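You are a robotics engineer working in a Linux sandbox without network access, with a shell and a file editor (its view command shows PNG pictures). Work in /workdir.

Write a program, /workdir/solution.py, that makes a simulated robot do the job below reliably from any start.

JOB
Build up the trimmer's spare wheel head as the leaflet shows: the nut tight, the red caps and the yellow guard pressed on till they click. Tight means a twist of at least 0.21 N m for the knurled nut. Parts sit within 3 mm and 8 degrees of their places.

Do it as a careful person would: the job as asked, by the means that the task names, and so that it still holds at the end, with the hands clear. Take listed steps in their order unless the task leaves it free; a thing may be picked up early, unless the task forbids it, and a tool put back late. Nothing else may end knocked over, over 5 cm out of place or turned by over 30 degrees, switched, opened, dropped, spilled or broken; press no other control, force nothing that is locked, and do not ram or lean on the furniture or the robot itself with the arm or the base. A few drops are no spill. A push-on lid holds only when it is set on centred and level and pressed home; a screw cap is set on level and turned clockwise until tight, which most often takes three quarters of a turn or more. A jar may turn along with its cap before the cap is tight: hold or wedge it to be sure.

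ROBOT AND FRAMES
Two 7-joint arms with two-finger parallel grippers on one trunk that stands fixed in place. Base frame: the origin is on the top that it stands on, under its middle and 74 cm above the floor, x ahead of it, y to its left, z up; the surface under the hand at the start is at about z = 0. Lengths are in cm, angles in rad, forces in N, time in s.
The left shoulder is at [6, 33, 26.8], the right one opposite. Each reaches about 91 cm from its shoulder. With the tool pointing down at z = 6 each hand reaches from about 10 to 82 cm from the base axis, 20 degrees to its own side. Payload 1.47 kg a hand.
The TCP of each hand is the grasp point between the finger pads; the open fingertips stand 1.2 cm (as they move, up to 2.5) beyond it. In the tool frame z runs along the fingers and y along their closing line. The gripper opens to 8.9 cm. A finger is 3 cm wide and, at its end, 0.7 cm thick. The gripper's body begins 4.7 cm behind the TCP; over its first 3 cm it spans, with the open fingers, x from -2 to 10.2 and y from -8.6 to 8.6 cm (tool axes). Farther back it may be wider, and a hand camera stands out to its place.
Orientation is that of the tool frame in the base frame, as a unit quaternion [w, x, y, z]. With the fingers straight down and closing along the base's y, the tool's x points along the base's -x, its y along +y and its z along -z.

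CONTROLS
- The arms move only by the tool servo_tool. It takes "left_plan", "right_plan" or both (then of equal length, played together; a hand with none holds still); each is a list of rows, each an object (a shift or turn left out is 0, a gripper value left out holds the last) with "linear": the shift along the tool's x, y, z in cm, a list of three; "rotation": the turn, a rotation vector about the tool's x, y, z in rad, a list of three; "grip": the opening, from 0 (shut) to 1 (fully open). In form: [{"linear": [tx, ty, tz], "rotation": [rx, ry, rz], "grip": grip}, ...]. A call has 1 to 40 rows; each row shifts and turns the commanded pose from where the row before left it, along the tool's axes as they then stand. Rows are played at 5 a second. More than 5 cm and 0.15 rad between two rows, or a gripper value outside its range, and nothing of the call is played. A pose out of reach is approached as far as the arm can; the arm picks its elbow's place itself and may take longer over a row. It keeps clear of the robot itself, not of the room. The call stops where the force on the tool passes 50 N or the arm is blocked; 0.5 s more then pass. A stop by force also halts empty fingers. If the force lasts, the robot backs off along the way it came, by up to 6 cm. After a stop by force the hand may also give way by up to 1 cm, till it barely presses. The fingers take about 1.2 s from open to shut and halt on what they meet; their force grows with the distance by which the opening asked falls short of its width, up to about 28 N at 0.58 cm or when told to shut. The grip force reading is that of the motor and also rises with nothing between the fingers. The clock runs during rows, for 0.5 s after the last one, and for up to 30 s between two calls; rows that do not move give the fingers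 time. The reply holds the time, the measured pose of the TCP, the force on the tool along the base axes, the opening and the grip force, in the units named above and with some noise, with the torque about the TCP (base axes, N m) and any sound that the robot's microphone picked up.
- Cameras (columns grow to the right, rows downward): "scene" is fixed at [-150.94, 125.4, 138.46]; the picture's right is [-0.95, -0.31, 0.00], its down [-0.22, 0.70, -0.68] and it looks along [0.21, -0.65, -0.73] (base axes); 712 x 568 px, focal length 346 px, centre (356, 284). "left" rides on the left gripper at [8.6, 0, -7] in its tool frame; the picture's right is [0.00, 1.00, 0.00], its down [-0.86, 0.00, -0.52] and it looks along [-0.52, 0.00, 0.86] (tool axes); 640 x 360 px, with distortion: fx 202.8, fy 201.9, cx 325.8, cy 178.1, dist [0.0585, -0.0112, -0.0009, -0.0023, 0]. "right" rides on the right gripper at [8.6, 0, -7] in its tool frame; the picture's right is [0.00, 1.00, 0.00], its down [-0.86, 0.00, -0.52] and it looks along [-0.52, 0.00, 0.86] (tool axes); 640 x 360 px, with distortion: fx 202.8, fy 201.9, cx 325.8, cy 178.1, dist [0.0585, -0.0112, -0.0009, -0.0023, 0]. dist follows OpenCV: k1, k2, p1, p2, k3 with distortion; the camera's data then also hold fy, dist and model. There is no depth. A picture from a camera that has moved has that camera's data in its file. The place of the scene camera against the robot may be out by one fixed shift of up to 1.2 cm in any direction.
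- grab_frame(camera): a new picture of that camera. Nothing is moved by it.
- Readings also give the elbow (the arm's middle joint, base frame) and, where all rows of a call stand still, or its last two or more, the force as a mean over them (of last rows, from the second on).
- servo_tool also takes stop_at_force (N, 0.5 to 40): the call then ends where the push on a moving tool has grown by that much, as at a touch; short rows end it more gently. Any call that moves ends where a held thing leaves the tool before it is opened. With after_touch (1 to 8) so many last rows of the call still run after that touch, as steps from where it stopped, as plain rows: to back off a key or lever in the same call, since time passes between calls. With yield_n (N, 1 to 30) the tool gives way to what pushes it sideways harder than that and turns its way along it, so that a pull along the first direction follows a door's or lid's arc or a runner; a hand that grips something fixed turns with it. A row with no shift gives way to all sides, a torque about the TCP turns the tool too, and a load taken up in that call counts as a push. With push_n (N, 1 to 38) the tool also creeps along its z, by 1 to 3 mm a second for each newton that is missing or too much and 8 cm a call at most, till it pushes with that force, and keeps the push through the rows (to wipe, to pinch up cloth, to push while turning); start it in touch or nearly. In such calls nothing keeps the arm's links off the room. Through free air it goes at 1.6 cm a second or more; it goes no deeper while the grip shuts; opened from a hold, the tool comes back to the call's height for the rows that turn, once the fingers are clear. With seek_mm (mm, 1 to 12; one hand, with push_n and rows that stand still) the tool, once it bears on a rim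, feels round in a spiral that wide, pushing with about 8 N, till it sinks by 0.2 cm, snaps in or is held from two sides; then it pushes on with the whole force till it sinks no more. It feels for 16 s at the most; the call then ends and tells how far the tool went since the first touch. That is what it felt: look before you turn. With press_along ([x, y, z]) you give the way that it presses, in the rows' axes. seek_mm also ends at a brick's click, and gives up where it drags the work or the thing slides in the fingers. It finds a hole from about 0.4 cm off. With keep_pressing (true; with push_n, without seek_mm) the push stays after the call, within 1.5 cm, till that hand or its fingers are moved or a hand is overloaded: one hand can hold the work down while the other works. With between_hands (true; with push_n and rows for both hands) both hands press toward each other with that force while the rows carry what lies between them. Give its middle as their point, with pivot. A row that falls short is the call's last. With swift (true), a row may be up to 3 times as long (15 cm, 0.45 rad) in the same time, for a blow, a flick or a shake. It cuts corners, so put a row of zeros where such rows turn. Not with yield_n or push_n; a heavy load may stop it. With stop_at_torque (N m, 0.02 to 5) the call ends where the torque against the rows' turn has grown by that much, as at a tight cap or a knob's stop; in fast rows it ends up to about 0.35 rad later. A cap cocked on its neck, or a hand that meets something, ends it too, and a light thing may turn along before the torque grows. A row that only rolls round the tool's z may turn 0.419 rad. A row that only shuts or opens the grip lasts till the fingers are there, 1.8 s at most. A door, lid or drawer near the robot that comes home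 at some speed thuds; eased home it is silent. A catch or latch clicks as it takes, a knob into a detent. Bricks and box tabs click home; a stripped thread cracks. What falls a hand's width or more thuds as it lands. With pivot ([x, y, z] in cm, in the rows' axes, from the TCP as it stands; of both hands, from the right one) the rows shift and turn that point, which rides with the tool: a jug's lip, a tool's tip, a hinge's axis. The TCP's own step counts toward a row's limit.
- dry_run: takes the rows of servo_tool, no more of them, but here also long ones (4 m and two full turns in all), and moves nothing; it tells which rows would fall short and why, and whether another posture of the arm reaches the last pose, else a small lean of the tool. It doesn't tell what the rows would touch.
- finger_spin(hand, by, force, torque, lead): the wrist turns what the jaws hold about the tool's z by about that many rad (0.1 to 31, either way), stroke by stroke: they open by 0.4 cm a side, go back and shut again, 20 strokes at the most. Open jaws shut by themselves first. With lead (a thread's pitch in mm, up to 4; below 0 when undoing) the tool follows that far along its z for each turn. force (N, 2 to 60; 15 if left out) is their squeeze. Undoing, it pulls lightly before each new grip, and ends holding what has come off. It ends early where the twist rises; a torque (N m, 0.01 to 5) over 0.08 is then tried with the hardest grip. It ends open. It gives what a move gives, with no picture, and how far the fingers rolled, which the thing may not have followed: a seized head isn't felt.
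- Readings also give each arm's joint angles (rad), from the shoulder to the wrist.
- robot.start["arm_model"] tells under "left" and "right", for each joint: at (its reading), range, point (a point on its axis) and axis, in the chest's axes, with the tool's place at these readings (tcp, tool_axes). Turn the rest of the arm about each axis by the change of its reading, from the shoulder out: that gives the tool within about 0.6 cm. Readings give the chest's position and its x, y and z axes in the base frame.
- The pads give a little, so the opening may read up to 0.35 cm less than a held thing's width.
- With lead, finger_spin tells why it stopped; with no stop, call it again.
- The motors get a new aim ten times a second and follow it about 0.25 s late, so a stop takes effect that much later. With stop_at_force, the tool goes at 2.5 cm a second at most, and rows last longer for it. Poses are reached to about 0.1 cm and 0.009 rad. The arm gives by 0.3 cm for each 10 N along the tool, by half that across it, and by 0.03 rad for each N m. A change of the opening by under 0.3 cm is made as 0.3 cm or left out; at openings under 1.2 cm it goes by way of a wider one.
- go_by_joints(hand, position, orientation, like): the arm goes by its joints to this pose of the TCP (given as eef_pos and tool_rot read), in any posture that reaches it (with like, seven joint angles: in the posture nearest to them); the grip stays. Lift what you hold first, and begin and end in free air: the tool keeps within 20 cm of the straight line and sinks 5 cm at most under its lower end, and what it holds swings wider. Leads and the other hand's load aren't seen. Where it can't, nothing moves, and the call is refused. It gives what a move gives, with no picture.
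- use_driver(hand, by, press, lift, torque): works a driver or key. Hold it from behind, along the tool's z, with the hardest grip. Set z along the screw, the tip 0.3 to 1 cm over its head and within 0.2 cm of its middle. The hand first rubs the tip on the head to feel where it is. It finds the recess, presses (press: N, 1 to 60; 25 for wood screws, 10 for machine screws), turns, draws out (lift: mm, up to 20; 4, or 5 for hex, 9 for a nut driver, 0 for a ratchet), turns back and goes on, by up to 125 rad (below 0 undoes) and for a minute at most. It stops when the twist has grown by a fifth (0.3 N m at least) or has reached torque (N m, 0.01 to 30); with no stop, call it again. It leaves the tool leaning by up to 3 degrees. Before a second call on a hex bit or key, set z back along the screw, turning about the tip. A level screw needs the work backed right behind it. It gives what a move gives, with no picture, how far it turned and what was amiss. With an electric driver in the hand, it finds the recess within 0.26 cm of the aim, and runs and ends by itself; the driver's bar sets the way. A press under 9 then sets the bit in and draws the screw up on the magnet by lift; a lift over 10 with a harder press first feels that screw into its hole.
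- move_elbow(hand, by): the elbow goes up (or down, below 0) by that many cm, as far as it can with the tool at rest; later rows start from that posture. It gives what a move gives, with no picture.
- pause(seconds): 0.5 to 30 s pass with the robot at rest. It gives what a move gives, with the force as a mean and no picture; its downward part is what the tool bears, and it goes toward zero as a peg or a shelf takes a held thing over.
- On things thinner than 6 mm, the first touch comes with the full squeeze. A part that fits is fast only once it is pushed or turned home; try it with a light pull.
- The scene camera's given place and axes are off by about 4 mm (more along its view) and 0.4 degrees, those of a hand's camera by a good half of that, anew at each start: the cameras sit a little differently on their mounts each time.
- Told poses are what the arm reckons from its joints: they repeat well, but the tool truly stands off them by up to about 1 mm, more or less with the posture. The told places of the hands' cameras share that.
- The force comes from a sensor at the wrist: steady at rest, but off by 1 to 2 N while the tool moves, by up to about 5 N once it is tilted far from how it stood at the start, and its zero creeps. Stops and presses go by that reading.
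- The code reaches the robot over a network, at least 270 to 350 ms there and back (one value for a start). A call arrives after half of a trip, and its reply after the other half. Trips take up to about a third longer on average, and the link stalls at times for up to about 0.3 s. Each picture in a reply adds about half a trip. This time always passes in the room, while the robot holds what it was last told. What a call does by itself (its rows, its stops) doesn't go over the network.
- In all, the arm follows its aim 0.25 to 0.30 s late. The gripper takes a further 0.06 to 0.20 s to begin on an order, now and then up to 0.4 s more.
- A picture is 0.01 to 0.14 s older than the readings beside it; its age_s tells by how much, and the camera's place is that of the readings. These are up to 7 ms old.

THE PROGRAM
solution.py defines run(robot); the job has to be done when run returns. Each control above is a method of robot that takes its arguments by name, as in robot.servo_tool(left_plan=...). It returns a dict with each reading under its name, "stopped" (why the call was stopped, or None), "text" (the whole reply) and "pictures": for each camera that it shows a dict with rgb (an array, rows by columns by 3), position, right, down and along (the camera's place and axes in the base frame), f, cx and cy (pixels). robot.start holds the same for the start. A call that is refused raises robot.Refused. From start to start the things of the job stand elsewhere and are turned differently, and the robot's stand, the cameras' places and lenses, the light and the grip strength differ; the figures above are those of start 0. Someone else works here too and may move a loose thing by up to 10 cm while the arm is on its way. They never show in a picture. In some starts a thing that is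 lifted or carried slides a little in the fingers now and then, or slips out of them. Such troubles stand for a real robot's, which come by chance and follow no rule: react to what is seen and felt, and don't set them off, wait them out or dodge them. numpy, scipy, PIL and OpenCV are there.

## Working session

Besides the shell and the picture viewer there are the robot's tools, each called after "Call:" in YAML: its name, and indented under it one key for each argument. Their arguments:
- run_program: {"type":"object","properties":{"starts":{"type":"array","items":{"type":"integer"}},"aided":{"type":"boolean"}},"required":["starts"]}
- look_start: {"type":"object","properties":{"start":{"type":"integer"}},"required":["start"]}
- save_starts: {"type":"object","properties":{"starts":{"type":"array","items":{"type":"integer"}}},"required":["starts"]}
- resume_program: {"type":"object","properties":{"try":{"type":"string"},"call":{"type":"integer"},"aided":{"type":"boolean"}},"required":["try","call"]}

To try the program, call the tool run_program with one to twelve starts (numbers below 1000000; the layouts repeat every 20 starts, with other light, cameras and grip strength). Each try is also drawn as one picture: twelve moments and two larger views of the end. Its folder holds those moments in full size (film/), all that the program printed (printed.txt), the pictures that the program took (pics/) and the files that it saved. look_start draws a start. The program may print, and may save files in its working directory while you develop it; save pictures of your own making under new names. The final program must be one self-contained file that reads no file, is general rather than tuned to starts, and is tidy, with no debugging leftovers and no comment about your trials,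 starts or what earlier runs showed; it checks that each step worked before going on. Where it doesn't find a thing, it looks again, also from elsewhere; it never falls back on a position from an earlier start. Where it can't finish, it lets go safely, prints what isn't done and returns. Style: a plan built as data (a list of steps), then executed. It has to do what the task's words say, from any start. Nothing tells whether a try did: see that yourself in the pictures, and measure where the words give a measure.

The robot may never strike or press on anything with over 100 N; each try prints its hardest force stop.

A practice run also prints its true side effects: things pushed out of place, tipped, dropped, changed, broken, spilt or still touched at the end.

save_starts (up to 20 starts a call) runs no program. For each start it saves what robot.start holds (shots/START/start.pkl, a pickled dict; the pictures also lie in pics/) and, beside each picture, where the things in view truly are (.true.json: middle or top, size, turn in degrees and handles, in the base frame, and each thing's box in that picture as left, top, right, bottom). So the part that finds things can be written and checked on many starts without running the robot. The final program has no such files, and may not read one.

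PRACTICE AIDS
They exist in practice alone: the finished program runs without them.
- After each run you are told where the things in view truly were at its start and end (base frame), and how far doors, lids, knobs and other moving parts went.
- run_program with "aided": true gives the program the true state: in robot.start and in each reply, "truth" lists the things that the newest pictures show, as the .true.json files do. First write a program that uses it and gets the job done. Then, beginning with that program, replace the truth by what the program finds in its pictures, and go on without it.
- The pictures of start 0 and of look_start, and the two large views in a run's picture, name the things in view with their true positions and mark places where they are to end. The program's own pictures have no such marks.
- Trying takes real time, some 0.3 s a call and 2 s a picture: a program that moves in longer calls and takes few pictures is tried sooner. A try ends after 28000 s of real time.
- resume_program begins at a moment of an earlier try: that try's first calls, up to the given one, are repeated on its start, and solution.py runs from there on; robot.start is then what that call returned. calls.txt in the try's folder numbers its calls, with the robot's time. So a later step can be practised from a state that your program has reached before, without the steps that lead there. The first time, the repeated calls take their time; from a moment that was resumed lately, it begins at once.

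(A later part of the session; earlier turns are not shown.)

```bash
cd /workdir && cat src/c_vision.py src/d_bench.py
```

```text
# ---------------------------------------------------------------- seeing

def fingertip(gap):
    """How far the fingertips stand beyond the TCP at an opening."""
    return np.sqrt(5.5 ** 2 - (gap / 2 - .888) ** 2) - 2.974


def finger_solids(gap):
    """Pad, backing, knuckle and link of both fingers, in the tool's frame."""
    y, z = gap / 2, fingertip(gap)
    link = np.vstack([box(-1.4, 1.4, y + .2, y + 2.1, z - 5.2, z - 3.9), box(-1.4, 1.4, 1.2, max(5.3, y + 3.6), -5.6, -4.7)])
    finger = [box(-1.52, 1.52, y, y + .7, z - 3.9, z), box(-.8, .8, y + .6, y + 1.35, z - 4.2, z - .8), link]
    return finger + [solid * [1, -1, 1] for solid in finger]


def sample(image, pixels):
    """Bilinear values of an image at an array of (column, row)."""
    grid = pixels.reshape(len(pixels), -1, 2).astype(np.float32)
    values = cv2.remap(image, grid[..., 0], grid[..., 1], cv2.INTER_LINEAR, borderMode=cv2.BORDER_REPLICATE)
    return values.reshape(pixels.shape[:-1] + image.shape[2:])


def camera_pose(picture):
    u, _, vt = np.linalg.svd(np.array([picture['right'], picture['down'], picture['along']], float).T)
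    return Pose(picture['position'], u @ vt)


@dataclass
class Camera:
    """What is known of a hand's camera: its told place on the tool, the error of that, and the bench's tint in it."""
    mount: Pose
    error: np.ndarray = field(default_factory=lambda: np.zeros(6))
    bench_tint: np.ndarray = None


HIDDEN = -1


class View:
    """One picture of a hand's camera, with the place it was taken from."""

    def __init__(self, picture, camera, gap):
        self.told = camera_pose(picture)
        self.tool = self.told @ camera.mount.inverse()
        self.correct(camera.error)
        self.focal = np.array([picture['f'], picture.get('fy', picture['f'])])
        self.centre = np.array([picture['cx'], picture['cy']])
        self.lens = np.array(picture.get('dist', np.zeros(5)), float)
        self.image = cv2.GaussianBlur(np.asarray(picture['rgb'], np.float32), (0, 0), .6)
        self.size = np.array(self.image.shape[1::-1])
        self.fingers = Shape(finger_solids(gap), spacing=20)
        logs = np.log(cv2.GaussianBlur(self.image, (0, 0), .7) + 4)
        tint = logs[..., [0, 2]] - logs[..., [1]]
        if camera.bench_tint is None:
            camera.bench_tint = self.commonest(tint)
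        misfit = [length((tint - camera.bench_tint - middle) / spread) for middle, spread in COLOURS.values()]
        self.colour = np.argmin(misfit + [np.full_like(misfit[0], 3.2)], axis=0)
        self.colour[self.covered(self.fingers, self.tool, 2)] = HIDDEN
        self.colour[self.size[1] - 24:] = HIDDEN

    def commonest(self, tint):
        """The commonest pale green tint at the bench's height."""
        spots = np.mgrid[12:50, -55:55, :1].reshape(3, -1).T
        tints = sample(tint, self.project(spots[self.shows(spots)]))
        tints = tints[length(tints - (-.26, -.22)) < .2]
        alike = length(tints[:, None] - tints[::10]) < .05
        return np.median(tints[alike[:, alike.sum(0).argmax()]], axis=0)

    def correct(self, mount_error):
        self.camera = self.told @ Pose().nudged(mount_error)

    def project(self, points):
        local = (points - self.camera.p) @ self.camera.R
        flat = local[..., :2] / np.maximum(local[..., 2:], .1)
        flat *= np.minimum(1, 2.2 / (length(flat)[..., None] + 1e-9))
        x, y = flat[..., 0], flat[..., 1]
        k1, k2, p1, p2, k3 = self.lens
        r2 = x * x + y * y
        gain = 1 + r2 * (k1 + r2 * (k2 + r2 * k3))
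        bent = np.stack([x * gain + 2 * p1 * x * y + p2 * (r2 + 2 * x * x),
                         y * gain + 2 * p2 * x * y + p1 * (r2 + 2 * y * y)], -1)
        return bent * self.focal + self.centre

    def on_plane(self, pixels, z):
        """Where the rays through the pixels meet the level plane at height z."""
        flat = (np.asarray(pixels, float).reshape(-1, 1, 2) - self.centre) / self.focal
        flat = cv2.undistortPointsIter(flat, np.eye(3), self.lens, None, None, (3, 20, 1e-7)).reshape(-1, 2)
        rays = np.c_[flat, np.ones(len(flat))] @ self.camera.R.T
        return self.camera.p + rays * ((z - self.camera.p[2]) / np.minimum(rays[:, 2], -1e-3))[:, None]

    def shows(self, points, others=()):
        """Tells for each point whether it is in the picture and not behind a finger or another thing."""
        pixels = self.project(points)
        seen = ((pixels > 3) & (pixels < self.size - [4, 24])).all(1)
        for shape, pose, margin in [(self.fingers, self.tool, .08)] + [(t.kind.shape, t.pose, -.02) for t in others]:
            back = pose.inverse()
            seen &= ~shape.hides(back(self.camera.p), back(points), margin)
        return seen

    def covered(self, shape, pose, margin):
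        """The pixels that a shape covers, and those within margin of them."""
        mask = np.zeros(self.image.shape[:2], np.uint8)
        for solid in shape.solids:
            cv2.fillConvexPoly(mask, cv2.convexHull(self.project(pose(solid)).round().astype(np.int32)), 1)
        return cv2.dilate(mask, np.ones((2 * margin + 1,) * 2)) > 0

    def coloured(self, colours):
        return np.isin(self.colour, [list(COLOURS).index(name) for name in colours])

    def fill(self, thing):
        """The share of a thing's silhouette that has its colours."""
        inside = self.covered(thing.kind.shape, thing.pose, 0) & (self.colour != HIDDEN)
        return np.count_nonzero(inside & self.coloured(thing.kind.colours)) / max(np.count_nonzero(inside), 1)

    def patches(self, colours, explained=()):
        """The convex hulls of the patches in these colours, largest first, without what is explained."""
        mask = self.coloured(colours).astype(np.uint8)
        for thing in explained:
            mask[self.covered(thing.kind.shape, thing.pose, 2)] = 0
        mask = cv2.morphologyEx(mask, cv2.MORPH_OPEN, np.ones((3, 3)))
        contours = cv2.findContours(mask, cv2.RETR_EXTERNAL, cv2.CHAIN_APPROX_SIMPLE)[0]
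        contours = sorted((c for c in contours if cv2.contourArea(c) > 20), key=cv2.contourArea, reverse=True)
        return [cv2.convexHull(c.astype(np.float32)) for c in contours]

    def overlap(self, points, patch):
        """How well the points' silhouette and a patch cover each other in the picture, from 0 to 1."""
        hulls = [cv2.convexHull(self.project(points).astype(np.float32))[:, 0], patch[:, 0]]
        both = np.clip(np.vstack(hulls), 0, self.size - [1, 24])
        scale = 120 / (np.ptp(both, axis=0) + 1)
        first, second = [cv2.fillConvexPoly(np.zeros((120, 120), np.uint8), ((hull - both.min(0)) * scale * 8).astype(np.int32),
                                            1, shift=3) for hull in hulls]
        return np.count_nonzero(first & second) / max(np.count_nonzero(first | second), 1)


class Outline:
    """The edges of a shape as a view should show them, and the search for them in its picture."""

    def __init__(self, view, shape, pose, others=()):
        index = shape.edges(pose.inverse()(view.camera.p))
        index = index[view.shows(pose(shape.points[index]), others)] if len(index) else index
        self.view, self.index, self.points = view, index, shape.points[index]
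        self.pixels = view.project(pose(self.points))
        along = view.project(pose(self.points + shape.steps[index])) - self.pixels
        self.weight = np.minimum(length(along), 4)
        self.along = along / (length(along)[:, None] + 1e-9)
        self.across = self.along[:, ::-1] * [1, -1]

    def contrast(self, reach):
        """Offsets across the edges, and the relative contrast at each, as points by offsets."""
        offsets = np.arange(-np.ceil(reach) - 1, np.ceil(reach) + 1.25, .5)
        line = self.pixels[:, None] + offsets[:, None] * self.across[:, None]
        colours = sum(sample(self.view.image, line + side * self.along[:, None]) for side in (-1, 0, 1)) / 3
        step = length(colours[:, 2:] - colours[:, :-2])
        return offsets[1:-1], step, np.sqrt(length(colours[:, 1:-1]) + 40)

    def match(self, reach):
        """For each point: the offset of the likeliest edge, and how clear that edge is (0 to 1)."""
        offsets, step, scale = self.contrast(reach)
        before, here, after = step[:, :-2], step[:, 1:-1], step[:, 2:]
        clear = (here / scale[:, 1:-1]) ** 2
        clear = np.where((here >= before) & (here > after), clear / (clear + .5), 0)
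        best = (clear * np.exp(-(offsets[1:-1] / reach) ** 2)).argmax(1)
        at = np.arange(len(best)), best
        fine = .25 * (after[at] - before[at]) / np.maximum(2 * here[at] - before[at] - after[at], 1e-6)
        return offsets[1:-1][best] + np.clip(fine, -.25, .25), clear[at]


def fit(views, shape, place, spread, reaches=(4, 2.5, 1.5, 1.5), others=()):
    """Finds the unknowns with which the shape's edges fall on edges in the pictures.

    place(unknowns, view) gives the shape's pose (and may correct the view); spread tells how far
    each unknown is expected to be from 0. Returns the unknowns and the share of edges found.
    """
    spread = np.asarray(spread, float)
    unknowns, support = np.zeros(len(spread)), 0.
    for reach in reaches:
        slopes, misses, weights, total = [], [], [], 1e-9
        for view in views:
            outline = Outline(view, shape, place(unknowns, view), others)
            if len(outline.index) < 4:
                continue
            miss, clear = outline.match(reach)
            moved = [view.project(place(unknowns + step, view)(outline.points)) for step in np.eye(len(spread)) * 1e-4]
            slopes.append(((np.array(moved) - outline.pixels) * outline.across).sum(2).T / 1e-4)
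            misses.append(miss)
            weights.append(clear * outline.weight)
            total += outline.weight.sum()
        if not slopes:
            break
        slopes, misses, weights = np.vstack(slopes), np.concatenate(misses), np.concatenate(weights)
        change = np.zeros(len(spread))
        for _ in range(6):
            trust = weights / (1 + ((misses - slopes @ change) / (.4 * reach)) ** 2) ** 2
            change = np.linalg.solve((slopes.T * trust) @ slopes + np.diag(spread ** -2),
                                     (slopes.T * trust) @ misses - unknowns / spread ** 2)
        unknowns = unknowns + change
        support = (weights * np.exp(-((misses - slopes @ change) / .9) ** 2)).sum() / total
    for view in views:
        place(unknowns, view)
    return unknowns, support


FLAT = [0, 1, 5]


def refit(views, thing, spread, reaches=(4, 2.5, 1.5, 1.5), others=(), axes=np.eye(3)):
    """The thing where its edges are seen, and the share of them found.

    spread holds the expected errors of its place and turn, along and about the given axes.
    """
    free = np.flatnonzero(spread)
    basis = np.kron(np.eye(2), axes)[:, free]

    def place(unknowns, _=None):
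        return thing.pose.nudged(basis @ unknowns)

    unknowns, support = fit(views, thing.kind.shape, place, np.array(spread)[free], reaches, others)
    return Thing(thing.kind, place(unknowns), thing.score), support


def centre_of(patch):
    moments = cv2.moments(patch)
    return np.array([moments['m10'], moments['m01']]) / moments['m00']


def lay_on(view, patch, kind, rotation, floor):
    """A thing of this kind, turned so, that rests on the floor where the patch is seen."""
    corners = kind.shape.corners @ rotation.T
    middle = rotation @ kind.shape.middle
    foot = floor - corners[:, 2].min()
    spot = view.on_plane(centre_of(patch), foot + middle[2])[0]
    thing = Thing(kind, Pose((*(spot - middle)[:2], foot), rotation))
    thing.score = view.overlap(thing.corners, patch)
    return thing


def slide_onto(sightings, thing, stride):
    """Slides and turns a thing, in ever smaller strides, till it best covers its patch in each view."""
    def score(pose):
        return np.mean([view.overlap(pose(thing.kind.shape.corners), patch) for view, patch in sightings])

    steps = np.eye(6)[FLAT] * [1, 1, 1, 1, 1, 1 / thing.kind.shape.radius]
    pose, best = thing.pose, score(thing.pose)
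    while stride > .08:
        trials = [pose.nudged(stride * step) for step in (*steps, *-steps)]
        scores = [score(trial) for trial in trials]
        if max(scores) > best + 1e-4:
            pose, best = trials[np.argmax(scores)], max(scores)
        else:
            stride /= 2
    return Thing(thing.kind, pose, best)


def readings_of(view, patch, kind, floor):
    """The ways in which the patch can be a small thing of this kind, each with its score."""
    for rest in [np.eye(3), *kind.falls]:
        yaws = [0] if kind.round and abs(rest[2, 2]) > .99 else range(0, 360, 20)
        guesses = sorted((lay_on(view, patch, kind, about_z(yaw) @ rest, floor) for yaw in yaws), key=lambda t: -t.score)
        for guess in guesses[:4]:
            if guess.score < .45:
                break
            guess = slide_onto([(view, patch)], guess, .3)
            lean = .05 if kind is SHIELD else 0
            thing, support = refit([view], guess, [.3, .3, 4 * lean, lean, lean, 0 if len(yaws) == 1 else .15])
            thing.score = view.overlap(thing.corners, patch) * np.sqrt(support) * (1 if rest[2, 2] > .99 else .9)
            yield thing


# ---------------------------------------------------------------- what is where

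SHOULDERS = {'left': np.array([6., 33.]), 'right': np.array([6., -33.])}
ROBOT_BODY = Thing(Kind('robot', (), Shape(
    [post(radius, centre, 0, height) for centre in SHOULDERS.values() for radius, height in ((6.4, 1.5), (5, 34))]
    + [post(8.3, (-3, 0), 0, 8), post(5, (-3, 0), 0, 60)], spacing=1.5)), Pose())


class Trouble(Exception):
    """A step can't go on as planned."""


def within(point, outline):
    """How far a point lies inside the convex hull of an outline, seen from above; below 0 outside it."""
    hull = cv2.convexHull(outline[:, :2].astype(np.float32))
    return cv2.pointPolygonTest(hull, (float(point[0]), float(point[1])), True)


def alike(one, other):
    return bool(set(one.colours) & set(other.colours))


def clash(view, one, other):
    """Two readings that can't both be true, as they stand for the same piece of the picture."""
    return (alike(one.kind, other.kind) and length(one.middle - other.middle) < 6
            and view.overlap(one.corners, cv2.convexHull(view.project(other.corners).astype(np.float32))) > .2)


class Bench:
    """The things on the bench, as last seen."""

    def __init__(self):
        self.leaflet = self.casting = None
        self.boards = []
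        self.loose = []
        self.fitted = []

    @property
    def things(self):
        return [thing for thing in (self.leaflet, self.casting, *self.boards, *self.loose, *self.fitted) if thing]

    def floor(self, point):
        """The height of the top that lies under a point."""
        bases = self.boards + [thing for thing in self.loose if thing.kind is BLOCK]
        tops = [thing.pose(solid) for thing in bases for solid in thing.kind.shape.solids]
        if self.casting:
            tops += [self.casting.pose(solid) for solid in CASTING.shape.solids[:2]]
        return max([0.] + [top[:, 2].max() for top in tops if within(point, top) > 0])

    def in_work_area(self, view, point):
        return 4 < point[0] < 62 and abs(point[1]) < 62 and view.shows(point[None], [self.leaflet, ROBOT_BODY])[0]

    def find_leaflet(self, view):
        for patch in view.patches(LEAFLET.colours)[:3]:
            guess = lay_on(view, patch, LEAFLET, np.eye(3), 0)
            guess = slide_onto([(view, patch)], guess, 8)
            if guess.score > .7 and 30 < guess.pose.p[0] < 75:
                self.leaflet = refit([view], guess, [1, 1, 0, 0, .02, .03], (8, 4, 2))[0]
                return True
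        return False

    def large_thing(self, view, patch, kind, yaws):
        guesses = [lay_on(view, patch, kind, about_z(yaw), 0) for yaw in yaws]
        guess = max((slide_onto([(view, patch)], guess, 2) for guess in guesses), key=lambda thing: thing.score)
        thing, support = refit([view], guess, [.6, .6, 0, 0, 0, .06], (8, 4, 2.5, 2))
        thing.score = guess.score * np.sqrt(support) * view.shows(thing.corners).mean()
        return thing

    def find_casting(self, view):
        patches = [patch for patch in view.patches(CASTING.colours, [self.leaflet]) if cv2.contourArea(patch) > 150
                   and self.in_work_area(view, view.on_plane(centre_of(patch), 2)[0])]
        if patches:
            patch = cv2.convexHull(np.vstack(patches))
            rough = self.large_thing(view, patch, CASTING, (0, 45, 90, 135))
            ends = [Thing(CASTING, rough.pose @ level(0, 0, 0, yaw)) for yaw in (0, 180)]
            casting, support = max((refit([view], end, [.3, .3, 0, 0, 0, .02]) for end in ends), key=lambda r: r[1])
            if rough.score > .4:
                self.casting = casting
        return self.casting is not None

    def note_boards(self, view):
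        for patch in view.patches(BOARD.colours, [self.leaflet])[:2]:
            if cv2.contourArea(patch) > 3000 and self.in_work_area(view, view.on_plane(centre_of(patch), .9)[0]):
                board = self.large_thing(view, patch, BOARD, (-30, 0, 30))
                same = [known for known in self.boards if length(known.middle - board.middle) < 18]
                if board.score > .45 or (board.score > .2 and not same):
                    self.boards = [known for known in self.boards if known not in same] + [board]

    def readings(self, view, kinds):
        """All the ways in which patches of a view can be loose things of these kinds."""
        found = []
        for kind in kinds:
            for patch in view.patches(kind.colours, [thing for thing in self.fitted if alike(thing.kind, kind)]):
                spot = view.on_plane(centre_of(patch), 2)[0]
                extent = cv2.minEnclosingCircle(patch)[1] * ((spot - view.camera.p) @ view.camera.R[:, 2]) / view.focal[0]
                if .45 < extent / kind.shape.radius < 1.9 and self.in_work_area(view, spot):
                    floors = {self.floor(view.on_plane(centre_of(patch), z)[0]) for z in (1.5, 5.4)}
                    for floor in floors | {min(self.floor(spot), .9)}:
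                        for thing in readings_of(view, patch, kind, floor):
                            if thing.score > .36 and self.stands(thing):
                                thing.score *= .7 if floor > 1.7 else 1
                                found.append(thing)
        return sorted(found, key=lambda thing: -thing.score)

    def stands(self, thing):
        foot = thing.corners[:, 2].min()
        if thing.kind is BLOCK:
            return abs(foot - .9) < .1
        return abs(foot - self.floor(thing.middle)) < (.9 if thing.kind is SHIELD else .1)

    def note(self, view):
        """Brings the list of boards and loose things up to date with a view; returns what it can be read as."""
        self.note_boards(view)
        self.loose = [thing for thing in self.loose if view.fill(thing) > .25
                      or view.shows(thing.corners, [other for other in self.things if other is not thing]).mean() < .4]
        wanted = {kind: kind.count - sum(thing.kind is kind for thing in self.fitted) for kind in (BLOCK, *PARTS)}
        readings, fresh = self.readings(view, [kind for kind in wanted if wanted[kind]]), []
        for thing in readings:
            rivals = [known for known in self.loose if clash(view, thing, known)]
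            if not any(known in fresh or known.score > thing.score + .12 for known in rivals):
                self.loose = [known for known in self.loose if known not in rivals] + [thing]
                fresh.append(thing)
        ranked = sorted(self.loose, key=lambda thing: -thing.score - .1 * (thing in fresh))
        self.loose = [thing for kind in wanted for thing in [t for t in ranked if t.kind is kind][:wanted[kind]]]
        return readings

    def obstacles(self, but=None):
        return [thing for thing in self.things if thing is not but] + [ROBOT_BODY]

    def free_spots(self, shoulder, near, radius):
        """Flat places with room for a part of this radius, where a hand can work upright; the nearest first."""
        spots = [np.array([x, y]) for x in range(14, 42, 2) for y in range(-52, 54, 2)
                 if 25 < length((x, y) - shoulder) < 44 and length((x, y) - near[:2]) > 4]
        for spot in sorted(spots, key=lambda spot: length(spot - near[:2])):
            floors = {self.floor(point) for point in circle(radius + 2, *spot, sides=12)}
            if len(floors) == 1 and all(within(spot, thing.corners) < -radius - (3.5 if thing in self.loose else 6)
                                        for thing in self.things if thing.kind is not BOARD):
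                yield np.array([*spot, floors.pop()])
```

```bash
cd /workdir && cat src/e_hand.py dev/footer.py
```

```text
# ---------------------------------------------------------------- a hand

FULL_GAP = 8.87
HAND_BODY = [box(-2.6, 2.6, -5.3, 5.3, -7.7, -4.7), box(-3.7, 3.7, -5.3, 5.3, -17, -7.7), box(-6, -3.5, -2.5, 2.5, -12, -8),
             box(2.6, 10.7, -4.5, 4.5, -11, -5.6), prism(circle(5, sides=8), -30, -17)]


def grown(solids, sideways, lengthways):
    steps = box(-sideways, sideways, -sideways, sideways, -lengthways, lengthways)
    clouds = [(solid[:, None] + steps).reshape(-1, 3) for solid in solids]
    return Shape([cloud[ConvexHull(cloud).vertices] for cloud in clouds], spacing=.5)


@lru_cache(maxsize=None)
def hand_shape(gap, sideways, lengthways=.12):
    """The hand at an opening, with a margin around it."""
    return grown(finger_solids(gap) + HAND_BODY, sideways, lengthways)


@lru_cache(maxsize=None)
def with_margin(kind):
    return grown(kind.shape.solids, .9, .9)


def lowest(pose, gap):
    return pose(hand_shape(round(gap, 1), 0., 0.).corners)[:, 2].min()


def attitude(pose):
    """The tool's yaw, and its lean in the axes so turned."""
    lean, yaw = lean_and_yaw(pose.R @ POINTING_DOWN)
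    return yaw, about_z(-yaw) @ lean


def backed(pose, distance):
    return pose @ Pose((0, 0, -distance))


def centred(pose, kind):
    """A part's pose in the tool's frame once the shutting fingers have squared and centred it."""
    if kind.round and abs(pose.R[1, 2]) < .7:
        across = np.array([0, 1, 0]) - pose.R[1, 2] * pose.R[:, 2]
    else:
        across = max(pose.R.T, key=lambda axis: abs(axis[1]))
    R = turn(np.cross(across / length(across) * np.sign(across[1]), (0, 1, 0))) @ pose.R
    point = np.array(kind.grip.tips) if kind is SHIELD and abs(R[1, 0]) > .7 else kind.shape.middle
    return Pose(pose(point) * [1, 0, 1] - R @ point, R)


class Dropped(Trouble):
    """The part is no longer between the fingers."""


class Hand:
    def __init__(self, robot, name):
        self.robot, self.name = robot, name
        self.side = 1 if name == 'left' else -1
        self.shoulder = SHOULDERS[name]
        self.load = None        # the part in the fingers, placed in the tool's frame
        self.least_gap = 0.     # below this opening the part is gone
        self.clicked = False
        self.read(robot.start)
        self.camera = Camera(self.pose.inverse() @ camera_pose(robot.start['pictures'][name]))

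    def read(self, reply):
        w, x, y, z = reply[f'{self.name}_tool_rot']
        self.pose = Pose(reply[f'{self.name}_eef_pos'], Rotation.from_quat([x, y, z, w]).as_matrix())
        self.gap = reply[f'{self.name}_finger_gap']
        self.last_joint = np.degrees(reply[f'{self.name}_joint angles'][6])
        self.clicked |= 'snap' in reply['text'] or 'click' in reply['text']
        if self.load and self.gap < self.least_gap:
            name, self.load = self.load.kind.name, None
            raise Dropped(f'the {name} slipped out of the fingers')
        return reply

    @property
    def held(self):
        """The part in the fingers, placed in the base frame."""
        return Thing(self.load.kind, self.pose @ self.load.pose)

    def bearing(self, pose):
        return heading(pose.p[:2] - self.shoulder)

    def wind(self, pose):
        """The tool's yaw against the arm's bearing; the wrist can take it from 0 to 360."""
        return (attitude(pose)[0] - self.bearing(pose)) % 360

    def swung(self, pose, position):
        """The pose taken to another position, with the wrist wound the same."""
        return Pose(position, about_z(self.bearing(Pose(position)) - self.bearing(pose)) @ pose.R)

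    def suits(self, pose, lenient=False):
        """Tells whether the arm can take a pose without folding up, stretching out or winding its wrist to the end."""
        wrist = backed(pose, 24.7).p
        out = length(wrist[:2] - self.shoulder)
        return 15 < out < 66 and np.hypot(out - 7.6, wrist[2] - 26.8) > 13.6 - .3 * lenient and (lenient or 15 < self.wind(pose) < 345)

    def path(self, goals, step, turn_step=7.5):
        """Poses in even steps from the present one through the goals, never turning the wrist past its ends."""
        here, poses = self.pose, []
        yaw, lean = attitude(here)
        rough = self.bearing(here) + 180 + self.side * self.last_joint
        yaw = rough + wrap(yaw - rough)
        for goal in goals:
            goal_yaw, goal_lean = attitude(goal)
            swing = wrap(goal_yaw - yaw)
            if abs(swing) > 5:
                swing = self.bearing(goal) + self.wind(goal) - yaw
            turning = abs(swing) + np.degrees(length(goal_lean - lean))
            count = max(1, int(np.ceil(max(length(goal.p - here.p) / step, turning / turn_step))))
            poses += [Pose(here.p + (goal.p - here.p) * share,
                           about_z(yaw + swing * share) @ turn(lean + (goal_lean - lean) * share) @ POINTING_DOWN)
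                      for share in np.arange(1, count + 1) / count]
            here, yaw, lean = goal, yaw + swing, goal_lean
        return poses

    def rows(self, poses):
        steps = [a.inverse() @ b for a, b in zip([self.pose] + poses, poses)]
        return [{'linear': step.p.tolist(), 'rotation': turn_vector(step.R).tolist()} for step in steps]

    def reaches(self, goals):
        for coarseness in (1, 2, 4):
            rows = self.rows(self.path(goals, 8 * coarseness, 20 * coarseness))
            if len(rows) <= 40:
                break
        try:
            return 'every row is in reach' in self.robot.dry_run(**{f'{self.name}_plan': rows})['text']
        except self.robot.Refused:
            return False

    def servo(self, rows, **options):
        return self.read(self.robot.servo_tool(**{f'{self.name}_plan': rows}, **options))

    def move(self, goal, step=4., gap=None, **options):
        """Goes straight to a pose. Returns whether the way was free."""
        rows = self.rows(self.path([goal], step))
        if gap is not None:
            rows[0]['grip'] = min(gap / FULL_GAP, 1.)
        for first in range(0, len(rows), 40):
            if self.servo(rows[first:first + 40], **options)['stopped']:
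                return False
        return True

    def go(self, goal, step=4., gap=None):
        """A move through free air."""
        for _ in range(2):
            if not self.move(goal, step, gap):
                raise Trouble(f'the {self.name} hand was stopped on its way')
            if length(self.pose.p - goal.p) < .4:
                return
        if length(self.pose.p - goal.p) > 1.5:
            raise Trouble(f'the {self.name} hand fell short of its aim')

    def settle(self, goal, tolerance):
        for _ in range(5):
            miss = goal @ self.pose.inverse()
            if length(goal.p[:2] - self.pose.p[:2]) < tolerance and length(turn_vector(miss.R)) < .006:
                break
            self.move(goal)

    def feel_to(self, goal, step=.1):
        """Creeps to a pose. Returns whether it touched something on the way."""
        return not self.move(goal, step, stop_at_force=4)

    def set_gap(self, gap):
        self.servo([{'grip': min(gap / FULL_GAP, 1.)}])

    def grip(self, thing, width):
        """Shuts the fingers on a thing. Returns whether they halted at its width."""
        self.set_gap(0)
        self.least_gap = max(width - .6, .1)
        if self.least_gap < self.gap < width + .3:
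            self.load = Thing(thing.kind, centred(self.pose.inverse() @ thing.pose, thing.kind))
        return self.load is not None

    def release(self, slack):
        """Lets go of the part; returns it as it then stands."""
        thing, self.load = self.held, None
        self.set_gap(self.gap + 2 * slack)
        return thing

    def look(self):
        return View(self.robot.grab_frame(camera=self.name)['pictures'][self.name], self.camera, self.gap)


# ================================================================ DEV LOGGING
import json as _json, time as _time, traceback as _tb, builtins as _bi, pickle as _pk
np.set_printoptions(precision=3, suppress=True, linewidth=250)
_LOG = open('log.txt', 'w'); _T = [0., None, 0, [], {}]
def _log(*a): _bi.print(f'[{_T[2]:3d} {_T[0]:6.1f}]', *a, file=_LOG, flush=True)
def print(*a):
    _log('PRINT', *a)
    if not str(a[0]).startswith('done'): _bi.print(_T[2], *a)
def _s(x):
    if isinstance(x, Pose):
        if x.R[2, 2] < -.2 and getattr(x, 'tool', True):
            yaw, lean = attitude(x); return f'T({x.p.round(2)} y{yaw:.1f} l{np.degrees(lean[:2]).round(1)})'
        return f'P({x.p.round(3)} y{x.yaw:.1f} t{x.tilt:.1f})'
    if isinstance(x, Thing): return f'<{x.kind.name} {x.pose.p.round(3)} y{x.pose.yaw:.1f} t{x.pose.tilt:.1f} s{x.score:.2f}>'
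    if isinstance(x, Grasp): return f'G({_s(x.pose)} gap{x.gap:.1f} sd{x.set_down} c{x.cost:.1f})'
    if isinstance(x, (Hand, Kind)): return x.name
    if isinstance(x, Step): return x.what[:25]
    if isinstance(x, View): return f'v{x.n}'
    if isinstance(x, (list, tuple)): return '[' + ' '.join(_s(i) for i in x[:12]) + ']'
    if isinstance(x, (float, np.floating)): return f'{x:.3f}'
    if isinstance(x, Shape) or callable(x): return '_'
    return str(x)
class _Proxy:
    def __init__(s, r): s.r = r; s.start = r.start; s.Refused = r.Refused
    def __getattr__(s, name):
        def call(**k):
            _T[2] += 1
            r = getattr(s.r, name)(**k)
            _T[0] = r.get('time', _T[0]); h = 'left' if 'left_plan' in k or 'left' in k.values() else 'right'
            if r.get('truth'):
                _T[3].append((_T[2], _T[0], h, r.get(h + '_eef_pos'), r.get(h + '_tool_rot'), r.get(h + '_finger_gap'), [(t['name'], t['centre'], t['yaw'], t['tilt']) for t in r['truth']]))
            extra = [l[:260] for l in r['text'].split('\n') if not l.startswith(('time', 'left_', 'right_', 'chest', 'left joint', 'right joint', 'head'))]
            if name == 'dry_run':
                if 'every row' not in r['text']: _log('   dry', extra)
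            elif name != 'grab_frame':
                w, x, y, z = r[h + '_tool_rot']; P = Pose(r[h + '_eef_pos'], Rotation.from_quat([x, y, z, w]).as_matrix())
                _log('  ', h[0], name[:5], len(k.get(h + '_plan', '')), {a: b for a, b in k.items() if 'plan' not in a} or '', _s(P), 'F', r[h + '_contact_force'], 'gap', r[h + '_finger_gap'], 'j7', r[h + '_joint angles'][6], extra or '')
            return r
        return call
def _wrap(owner, name, after=None):
    f = owner[name] if isinstance(owner, dict) else getattr(owner, name)
    def g(*a, **k):
        b = a if isinstance(owner, dict) else a[1:]
        _log('>', name, _s(b)); t = _time.process_time(); r = f(*a, **k)
        _log('<', name, _s(r), f'cpu{_time.process_time() - t:.1f}', after(*a) if after else ''); return r
    if isinstance(owner, dict): owner[name] = g
    else: setattr(owner, name, g)
_look = Hand.look
def _l(self):
    v = _look(self); v.n = _T[2]; _T[4][v.n] = dict(h=self.name, gap=self.gap, err=self.camera.error, mount=(self.camera.mount.p, self.camera.mount.R), tint=self.camera.bench_tint,
        load=self.load and (self.load.kind.name, self.load.pose.p, self.load.pose.R), things=[(t.kind.name, t.pose.p, t.pose.R, t in _F[0].bench.fitted) for t in _F[0].bench.things]); _log('   look'); return v
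Hand.look = _l
_F = []
_init = Fitter.__init__
def _i(self, r): _init(self, r); _F.append(self)
Fitter.__init__ = _i
for _n in 'choose plan_grasp inspect close_on set_down plan_placing check_hold set_on press_home screw_tight check_seat do'.split():
    if hasattr(Fitter, _n): _wrap(Fitter, _n)
_wrap(Fitter, 'calibrate', lambda s, h: (h.camera.error, _s(s.bench.casting)))
_note = Bench.note
def _n2(self, view):
    t = _time.process_time(); r = _note(self, view); _log('   note', f'cpu{_time.process_time() - t:.1f}', ' '.join(f'{t.kind.name.split()[-1 if "wheel" not in t.kind.name else 0]}{t.middle[:2].round(1)}t{t.pose.tilt:.0f}s{t.score:.2f}' for t in self.boards + self.loose)); return r
Bench.note = _n2
_refit = refit
def refit(views, thing, *a, **k):
    r = _refit(views, thing, *a, **k)
    import sys
    c = sys._getframe(1).f_code.co_name
    if c in ('best_reading', 'close_on', 'check_hold', 'check_seat', 'see_load', 'see_casting'):
        ax = k.get('axes', np.eye(3))
        _log('     refit', c, _s(r[0]), 'd', ax.T @ (r[0].pose.p - thing.pose.p), np.degrees(ax.T @ turn_vector(r[0].pose.R @ thing.pose.R.T)).round(1), f'sup{r[1]:.2f}', 'fill', [round(v.fill(r[0]), 2) for v in views])
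    return r
_run = run
def run(robot):
    try: _run(_Proxy(robot))
    except Exception: _log(_tb.format_exc()); _bi.print(_tb.format_exc()[-600:])
    _pk.dump((_T[3], _T[4]), open('dev.pkl', 'wb')); _bi.print('end at call', _T[2], 'time', _T[0], 'cpu', round(_time.process_time()))
```

```bash
cd /workdir && cat src/f_job.py
```

```text
# ---------------------------------------------------------------- the work

HOVER = 7.8                                              # a part's underside, just over the spindles
ROOM = [(.8, .8), (.6, .45), (.4, .25), (.25, .1)]       # slack of each finger and margin around the hand, roomiest first


@dataclass
class Step:
    what: str
    kind: Kind
    seat: Pose              # the part's place on the casting
    fasten: str = None      # how it is made fast once it is set on


@dataclass
class Grasp:
    pose: Pose
    width: float
    cost: float
    set_down: float = None      # the pitch at which the part is to be set down and taken anew; None if it needn't be
    gap: float = FULL_GAP


PITCHES = (0, 10, 20, 28, -10, -20, -28)


def least_height(pitch):
    """How high the middle of the fingertips must stay for their lower corner to clear the floor."""
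    return .27 + 1.52 * np.sin(np.radians(abs(pitch)))


def upright_grasps(thing):
    kind, grip = thing.kind, thing.kind.grip
    for pitch, yaw in product(PITCHES, range(0, 360, 15) if kind.round else (grip.yaw, grip.yaw + 180)):
        tips = about_z(yaw * kind.round) @ (*grip.tips[:2], max(grip.tips[2], least_height(pitch)))
        pose = thing.pose @ backed(tool_pose(tips, yaw, pitch), fingertip(grip.width))
        yield Grasp(pose, grip.width, 3 * bool(pitch) + abs(pitch) / 20 + .5 * (pitch < 0), pitch or None)


def fallen_grasps(thing):
    """Grasps with which a fallen part can be tipped upright and, failing these, taken to where that is possible."""
    up, foot = thing.pose.R[:, 2], thing.corners[:, 2].min()
    flat_axis = min(thing.pose.R.T[::-1] if not thing.kind.round else [up], key=lambda axis: abs(axis[2]))
    points = thing.pose(thing.kind.shape.points)

    def across(tips, yaw, pitch, cost, set_down):
        pose = tool_pose((*tips[:2], foot + least_height(pitch)), yaw, pitch)
        local = pose.inverse()(points)
        spans = local[(np.abs(local[:, 0]) < 1.6) & (local[:, 2] < 0), 1]
        if len(spans) and .5 < np.ptp(spans) < 8.2:
            centre = Pose((0, (spans.min() + spans.max()) / 2, -fingertip(np.ptp(spans))))
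            yield Grasp(pose @ centre, np.ptp(spans), cost, set_down)

    for yaw in heading(flat_axis) + np.arange(0, 360, 30 if thing.kind.round and abs(up[2]) > .9 else 90):
        away = about_z(yaw)[:, 0]
        if away @ up < -.35 or up[2] < -.95:
            tips = thing.middle + away * (((thing.corners - thing.middle) @ away).max() - 2.25)
            yield from across(tips, yaw, 0, 0, max(-thing.pose.tilt, -72))
        for pitch, shift in product(PITCHES, (0, .8, -.8)):
            yield from across(thing.middle + shift * away, yaw, pitch, 6 + abs(pitch) / 10 + abs(shift), pitch)


class Fitter:
    def __init__(self, robot):
        self.robot, self.bench = robot, Bench()
        self.hands = [Hand(robot, name) for name in SHOULDERS]
        self.at_work = None

    # ------------------------------------------------------------ getting about

    def way_is_clear(self, hand, goals, gap, margin=1.):
        """Tells whether the hand and its load pass from the first pose through the others without a touch."""
        things, shape = self.bench.obstacles(), hand_shape(round(gap, 1), margin, 1.2)
        poses = hand.path(goals, 2, 12)[len(hand.path(goals[:1], 2, 12)) - 1:]
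        if not all(hand.suits(pose, lenient=True) and lowest(pose, gap) > 1.2 for pose in poses):
            return False
        return not any(collides(shape, pose, things) or hand.load and collides(with_margin(hand.load.kind), pose @ hand.load.pose, things)
                       for pose in [poses[-1], *poses])

    def route(self, hand, goal, gap):
        """Poses that lead up, over everything in the way and down to the goal; None if there are none."""
        start, ways = hand.pose, []
        for lift in (0, 2, 4, 7, 11, 16):
            height = min(max(start.p[2], goal.p[2]) + lift, max(28, start.p[2]))
            first, last = [Pose((*end.p[:2], height), end.R) if lift else end for end in (start, goal)]
            ways.append((lift, [first, last]))
            for cost, spot in ((8, start.p[:2]), (8, goal.p[:2]), (12, (32, 24 * hand.side))):
                ways.append((lift + cost, [first, *[hand.swung(end, (*spot, height)) for end in (start, goal)], last]))
        for margin in (1., .25):
            for _, way in sorted(ways, key=lambda way: way[0]):
                if self.way_is_clear(hand, way, gap, margin):
                    return way + [goal]
        return None

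    def travel(self, hand, goal, gap=None):
        if self.at_work is not hand:
            other, self.at_work = self.at_work, None
            if other:
                self.travel(other, tool_pose((29, 48 * other.side, 24), 90 * other.side))
            self.at_work = hand
        goals = self.route(hand, goal, max(hand.gap, gap or 0))
        if goals is None:
            raise Trouble(f'no free way for the {hand.name} hand')
        for pose in goals:
            if length(pose.p - hand.pose.p) > .3 or length(turn_vector(pose.R.T @ hand.pose.R)) > .02:
                hand.go(pose, 3. if hand.load else 4.5, gap)
        if gap is not None and abs(hand.gap - gap) > .3:
            hand.set_gap(gap)

    def look_from(self, hand, position, yaw, pitch=0):
        self.travel(hand, tool_pose(position, yaw, pitch), FULL_GAP)
        return hand.look()

    # ------------------------------------------------------------ finding things

    def survey(self):
        left, right = self.hands
        for hand in (right, left):
            hand.go(Pose((min(hand.pose.p[0], 31), hand.pose.p[1], max(hand.pose.p[2], 26)), hand.pose.R))
        self.at_work = right
        if not any(self.bench.find_leaflet(self.look_from(left, (31, y, 26), 0, 25)) for y in (3, 15, -9)):
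            raise Trouble('the leaflet was not found')
        middle = self.bench.leaflet.pose.p[1]
        if not any(self.bench.find_casting(self.look_from(left, (x, middle + y, 24), 90))
                   for x, y in ((31, -3), (31, -11), (31, 8), (24, -3))):
            raise Trouble('the casting was not found')
        for hand in self.hands:
            self.calibrate(hand)
            for y in (20, 38):
                self.bench.note(self.look_from(hand, (31, self.bench.casting.pose.p[1] + (y - 6) * hand.side, 24), 90 * hand.side))

    def calibrate(self, hand):
        """Finds how the hand's camera sits on its mount, from views of the casting with the tool turned."""
        casting = self.bench.casting
        views = [self.look_from(hand, casting.pose((0, 0, 13.5)) + about_z(yaw) @ (2, 0, 0), yaw)
                 for yaw in (0, 90 * hand.side, 180 * hand.side)]

        def place(unknowns, view):
            view.correct(unknowns[:6])
            return casting.pose.nudged(np.array([*unknowns[6:8], 0, 0, 0, unknowns[8]]))

        unknowns, support = fit(views, CASTING.shape, place, [.25] * 3 + [.005] * 3 + [.4, .4, .01], (10, 7, 4, 2.5, 1.5, 1.5))
        if support < .35:
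            raise Trouble(f'the {hand.name} camera could not be checked on the casting')
        hand.camera.error = unknowns[:6]
        casting.pose = place(unknowns, views[0])

    def known(self, kind):
        return [thing for thing in self.bench.loose if thing.kind is kind]

    def find(self, kind):
        """A loose part of this kind; where none is known, the hands look all over the bench."""
        middle = self.bench.casting.pose.p[1]
        stations = [(hand, (x, middle + y * hand.side, z), yaw * hand.side)
                    for x, z, yaw, ys in ((31, 24, 90, (-4, 14, 32)), (26, 20, 0, (0, 20, 36)), (32, 20, 180, (0, 20, 36)))
                    for hand in sorted(self.hands, key=lambda hand: hand is not self.at_work) for y in ys]
        for hand, position, yaw in stations:
            if self.known(kind):
                break
            if hand.suits(tool_pose(position, yaw)):
                self.bench.note(self.look_from(hand, position, yaw))
        if not self.known(kind):
            raise Trouble(f'the {kind.name} was not found')
        return min(self.known(kind), key=lambda thing: thing.pose.tilt > 30)

    # ------------------------------------------------------------ taking a part

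    def room(self, pose, width, floor, but=None):
        """The index of the roomiest way for the hand to stand open at a pose; None if it can't."""
        things = [thing for thing in self.bench.obstacles(but) if thing.corners[:, 2].max() > floor + .25]
        if lowest(pose, width) > floor + .15:
            for index, (slack, margin) in enumerate(ROOM):
                if not collides(hand_shape(round(width + 2 * slack, 1), margin), pose, things):
                    return index
        return None

    def plan_grasp(self, hand, thing):
        grasps = []
        for grasp in upright_grasps(thing) if thing.pose.tilt < 30 else fallen_grasps(thing):
            if hand.suits(grasp.pose) and not (grasps and grasp.cost > min(other.cost for other in grasps)):
                room = self.room(grasp.pose, grasp.width, thing.corners[:, 2].min(), but=thing)
                if room is not None:
                    wind = hand.wind(grasp.pose)
                    grasp.cost += .3 * room ** 2 + abs(wind - hand.wind(hand.pose)) / 200 + abs(wind - 180) / 300
                    grasp.gap = min(grasp.width + 2 * ROOM[room][0], FULL_GAP)
                    grasps.append(grasp)
        for grasp in sorted(grasps, key=lambda grasp: grasp.cost)[:25]:
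            way = self.route(hand, backed(grasp.pose, 6), grasp.gap)
            if way and hand.reaches(way + [grasp.pose]):
                return grasp
        return None

    def choose(self, thing):
        """The hand and grasp for a thing or, where it is hemmed in, for the part that has to be moved aside first."""
        neighbours = [other for other in self.bench.loose if other.kind.grip and length(other.middle - thing.middle) < 9]
        for target in sorted(neighbours, key=lambda other: length(other.middle - thing.middle)):
            for hand in sorted(self.hands, key=lambda hand: length(target.middle[:2] - hand.shoulder)):
                grasp = length(target.middle[:2] - hand.shoulder) < 56 and self.plan_grasp(hand, target)
                if grasp:
                    return hand, target, grasp
        raise Trouble(f'the {thing.kind.name} can\'t be got at')

    def inspect(self, hand, thing, over):
        """Looks at a part from two sides. Returns it as it stands, with the views; None if it isn't there."""
        sides = sorted((over @ level(0, 0, 0, roll) for roll in (-70, 70, -40, 40)),
                       key=lambda pose: (abs(wrap(hand.wind(pose) - hand.wind(over))) < 50, abs(hand.wind(pose) - hand.wind(hand.pose))))
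        side = next((pose for pose in sides if hand.suits(pose) and abs(hand.wind(pose) - hand.wind(over)) < 90
                     and self.way_is_clear(hand, [pose, over], FULL_GAP) and self.route(hand, pose, FULL_GAP)), backed(over, 6))
        views, readings = [], [thing]
        for pose in (side, over):
            self.travel(hand, pose, FULL_GAP)
            views.append(hand.look())
            readings += [other for other in self.bench.note(views[-1])
                         if other.kind is thing.kind and length(other.middle - thing.middle) < 2.5][:6]
        return self.best_reading(views, readings), views

    def best_reading(self, views, readings):
        kind = readings[0].kind
        others = [thing for thing in self.bench.things if thing.kind is not BOARD and thing.kind is not LEAFLET
                  and not (thing.kind is kind and length(thing.middle - readings[0].middle) < 2.5)]
        fits = []
        for reading in readings:
            lean = .1 if kind is SHIELD else .01
            thing, support = refit(views, reading, [.3, .3, .2, lean, lean, .1], (6, 4, 2.5, 1.5, 1.5), others)
            thing.score = np.sqrt(support) * min(view.fill(thing) for view in views)
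            fits.append(thing)
        best = max(fits, key=lambda thing: thing.score)
        if best.score < .4:
            return None
        self.bench.loose = [thing for thing in self.bench.loose if not clash(views[-1], thing, best)] + [best]
        return best

    def close_on(self, hand, thing, grasp, views):
        """Takes the part, after a last look between the open fingers. Returns whether it is held."""
        self.travel(hand, backed(grasp.pose, 5), grasp.gap)
        hand.go(backed(grasp.pose, 3))
        touched = hand.feel_to(grasp.pose, .4)
        view = hand.look()
        seen, support = refit([view], thing, [.1, .1, .03, 0, 0, .01])
        if touched and length(hand.pose.p - grasp.pose.p) > .3 or support < .25 or length(seen.pose.p - thing.pose.p) > .3:
            hand.go(backed(grasp.pose, 6))
            return False
        self.bench.loose.remove(thing)
        thing = refit(views + [view], thing, [.1, .1, .1, .003, .003, .02], (2, 1.5))[0]
        if hand.grip(thing, grasp.width):
            hand.go(hand.pose.raised(1.5), .5)
            return True
        hand.set_gap(grasp.gap)
        hand.go(backed(grasp.pose, 6))
        self.bench.loose.append(thing)
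        return False

    def take(self, kind):
        """Returns the hand that holds a part of this kind, upright and ready to be set on."""
        for _ in range(12):
            hand, thing, grasp = self.choose(self.find(kind))
            found, views = self.inspect(hand, thing, backed(grasp.pose, 6))
            if not found:
                self.bench.loose = [other for other in self.bench.loose if other is not thing]
                continue
            grasp = self.plan_grasp(hand, found)
            if grasp and self.close_on(hand, found, grasp, views):
                if grasp.set_down is None and found.kind is kind:
                    return hand
                self.set_down(hand, grasp.set_down or 0)
        raise Trouble(f'the {kind.name} could not be taken')

    def resting_poses(self, hand, wanted_pitch):
        """Poses of the tool at which the held part stands on a free spot, those nearest to the pitch first."""
        load = hand.load
        spots = list(islice(self.bench.free_spots(hand.shoulder, hand.pose.p, load.kind.shape.radius), 80))
        for pitch in np.linspace(wanted_pitch, 0, 1 + int(abs(wanted_pitch) / 3)):
            winds = sorted((90, 60, 270, 300) if pitch < -35 else range(45, 345, 45), key=lambda wind: abs(wind - hand.wind(hand.pose)))
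            for spot, wind in product(spots, winds):
                pose = tool_pose((0, 0, 0), heading(spot[:2] - hand.shoulder) + wind, pitch)
                part = Thing(load.kind, pose @ load.pose)
                pose = pose.shifted(spot - [*part.middle[:2], part.corners[:, 2].min()])
                if lowest(pose, hand.gap) < spot[2] + .16:
                    break
                awkward = part.pose.tilt > 48 and abs(wrap(heading(part.pose.R[:, 2]) - hand.bearing(pose))) > 125
                if hand.suits(pose) and not awkward and self.room(pose, hand.gap, spot[2]) == 0:
                    yield pose, spot[2]

    def set_down(self, hand, pitch=0):
        """Stands the held part on a free spot."""
        for pose, floor in islice(self.resting_poses(hand, pitch), 40):
            way = self.route(hand, pose.raised(2.5), hand.gap)
            if way and hand.reaches(way + [pose]):
                self.travel(hand, pose.raised(2.5))
                hand.go(pose.raised(.8), .6)
                hand.feel_to(pose.raised(-.4))
                part = hand.release(.8)
                hand.go(backed(hand.pose, 3).raised(3), 1.)
                if part.pose.tilt < 48:
                    part.pose = level(*part.pose.p[:2], floor, part.pose.yaw)
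                self.bench.loose.append(part)
                return
        raise Trouble(f'no place to set the {hand.load.kind.name} down')

    # ------------------------------------------------------------ setting a part on

    def plan_placing(self, hand, step):
        """The seat turned as suits the hand, and how far over it the fingers have to let go."""
        load, choices = hand.load, []
        for yaw in range(0, 360, 15) if load.kind.round else [0]:
            seat = step.seat @ level(0, 0, 0, yaw - (attitude(load.pose.inverse())[0] if load.kind.round else 0))
            pose = self.bench.casting.pose @ seat @ load.pose.inverse()
            for drop in np.arange(0, 1.2, .1):
                room = self.room(pose.raised(drop), load.kind.grip.width, DECK) if hand.suits(pose) else None
                if room is not None:
                    cost = 3 * drop + .4 * room + abs(hand.wind(pose) - hand.wind(hand.pose)) / 400 + abs(hand.wind(pose) - 180) / 300
                    choices.append((cost, seat, drop, min(ROOM[room][0], .4)))
                    break
        if not choices:
            raise Trouble(f'no room for the hand to set the {load.kind.name} on')
        return min(choices, key=lambda choice: choice[0])[1:]

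    def check_hold(self, hand):
        """Looks at the casting and the held part, and corrects their places. Returns whether the part is still held true."""
        view, bench = hand.look(), self.bench
        held, support = refit([view], hand.held, [.1, .03, .03, .01, .05, .01], (6, 4, 2.5, 1.5, 1.5), axes=hand.pose.R)
        casting, sure = refit([view], bench.casting, [.1, .1, .03, .001, .001, .004], others=[held, *bench.fitted])
        if sure < .3:
            raise Trouble('the casting is not where it was')
        change = casting.pose @ bench.casting.pose.inverse()
        for thing in (bench.casting, *bench.fitted):
            thing.pose = change @ thing.pose
        slide = length(held.pose.p - hand.held.pose.p)
        lean = np.degrees(length(np.cross(held.pose.R[:, 2], hand.held.pose.R[:, 2])))
        hand.load.pose = hand.pose.inverse() @ held.pose
        return support > .25 and slide < .25 and lean < 5

    def set_on(self, hand, step):
        """Lowers the held part onto its pins and lets go. Returns whether it went on."""
        seat, drop, slack = self.plan_placing(hand, step)

        def tool(height):
            return self.bench.casting.pose @ seat.raised(height) @ hand.load.pose.inverse()

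        hover = HOVER - seat.p[2]
        self.travel(hand, tool(hover + 2))
        for _ in range(3):
            hand.go(tool(hover + .3), 1.)
            if not self.check_hold(hand):
                break
            hand.settle(tool(hover), .02)
            hand.feel_to(tool(drop - .15 * (not drop)))
            if step.kind is NUT:
                return True
            if hand.pose.p[2] > tool(drop).p[2] + .25:
                hand.servo([{}] * 3, push_n=10, seek_mm=4)
            if hand.pose.p[2] < tool(drop).p[2] + .25:
                hand.release(slack)
                return True
            hand.go(hand.pose.raised(tool(hover + .3).p[2] - hand.pose.p[2]), .3)
        hand.go(hand.pose.raised(2))
        self.set_down(hand)
        return False

    def press_home(self, hand, step):
        """Presses on the part with the shut fingertips, ever harder, till it clicks."""
        top = step.kind.shape.corners[:, 2].max()
        spot = self.bench.casting.pose @ step.seat
        tips = spot((*step.kind.grip.tips[:2], top))
        pose = backed(tool_pose(tips, attitude(hand.pose)[0]), fingertip(0))
        hand.go(hand.pose.raised(pose.p[2] + 1.6 - hand.pose.p[2]), 1.)
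        hand.set_gap(0)
        hand.settle(pose.raised(1.2), .06)
        hand.feel_to(pose.raised(-.5))
        for force in (20, 30, 38):
            if not hand.clicked:
                hand.servo([{}] * 5, push_n=force)
        if not hand.clicked:
            hand.move(hand.pose.raised(-2), .1, stop_at_force=40)
        return hand.clicked

    def screw_tight(self, hand, step):
        hand.load = None
        for _ in range(8):
            reply = hand.read(self.robot.finger_spin(hand=hand.name, by=20, force=15, torque=.3, lead=1.))
            if 'rose to the torque' in reply['text']:
                return True
        return False

    def check_seat(self, hand, step):
        """Lifts the hand and looks whether the part sits at its place."""
        hand.go(hand.pose.raised(13.5 - hand.pose.p[2]), 1.)
        hand.set_gap(FULL_GAP)
        view, bench = hand.look(), self.bench
        expected = Thing(step.kind, bench.casting.pose @ step.seat)
        seen, support = refit([view], expected, [.02, .02, .3, .02, .02, .01], (6, 4, 2.5, 1.5), [bench.casting, *bench.fitted])
        if support > .25 and abs(seen.pose.p[2] - expected.pose.p[2]) < .25 and seen.pose.tilt < 6:
            bench.fitted.append(expected)
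            return True
        bench.note(view)
        return False

    def do(self, step):
        for _ in range(8):
            try:
                hand = self.take(step.kind)
                hand.clicked = False
                if self.set_on(hand, step):
                    fast = getattr(self, step.fasten)(hand, step) if step.fasten else True
                    if self.check_seat(hand, step) and fast:
                        return
            except Dropped as trouble:
                print(f'{trouble}; looking for it')
                hand = self.at_work
                hand.go(hand.pose.raised(max(0, 16 - hand.pose.p[2])), gap=FULL_GAP)
                hand.set_gap(FULL_GAP)
                self.bench.note(hand.look())
        raise Trouble(f'the {step.kind.name} would not go on')

    def finish(self):
        """Sets down what is held and takes the hands clear."""
        hand = self.at_work
        if hand.load:
            self.set_down(hand)
        self.travel(hand, tool_pose((29, 48 * hand.side, 24), 90 * hand.side))


PLAN = [
    Step('bush on the left spindle', BUSH, level(*LEFT_SPINDLE, DECK)),
    Step('bush on the right spindle', BUSH, level(*RIGHT_SPINDLE, DECK)),
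    Step('dust shield over the bushes, lip at the back', SHIELD, level(.88, -.272, 4.9)),
    Step('feed wheel on the left bush', FEED_WHEEL, level(*LEFT_SPINDLE, 5.1)),
    Step('pinch wheel on the right bush', PINCH_WHEEL, level(*RIGHT_SPINDLE, 5.1)),
    Step('red cap pressed on the left spindle', CAP, level(*LEFT_SPINDLE, 6.6), 'press_home'),
    Step('red cap pressed on the right spindle', CAP, level(*RIGHT_SPINDLE, 6.6), 'press_home'),
    Step('edge guide on stud and dowel, point to the wheels', GUIDE, level(-4.59, -.57, DECK)),
    Step('knurled nut tight on the stud', NUT, level(*STUD, 6.2), 'screw_tight'),
    Step('yellow guard pressed on the rear pins', GUARD, level(3.07, 0, DECK), 'press_home'),
]


def run(robot):
    fitter, todo = Fitter(robot), list(PLAN)
    try:
        fitter.survey()
        while todo:
            fitter.do(todo[0])
            print('done:', todo.pop(0).what)
    except (Trouble, robot.Refused) as trouble:
        print(f'stopped: {trouble}')
        print('not done:', '; '.join(step.what for step in todo))
    fitter.finish()
```

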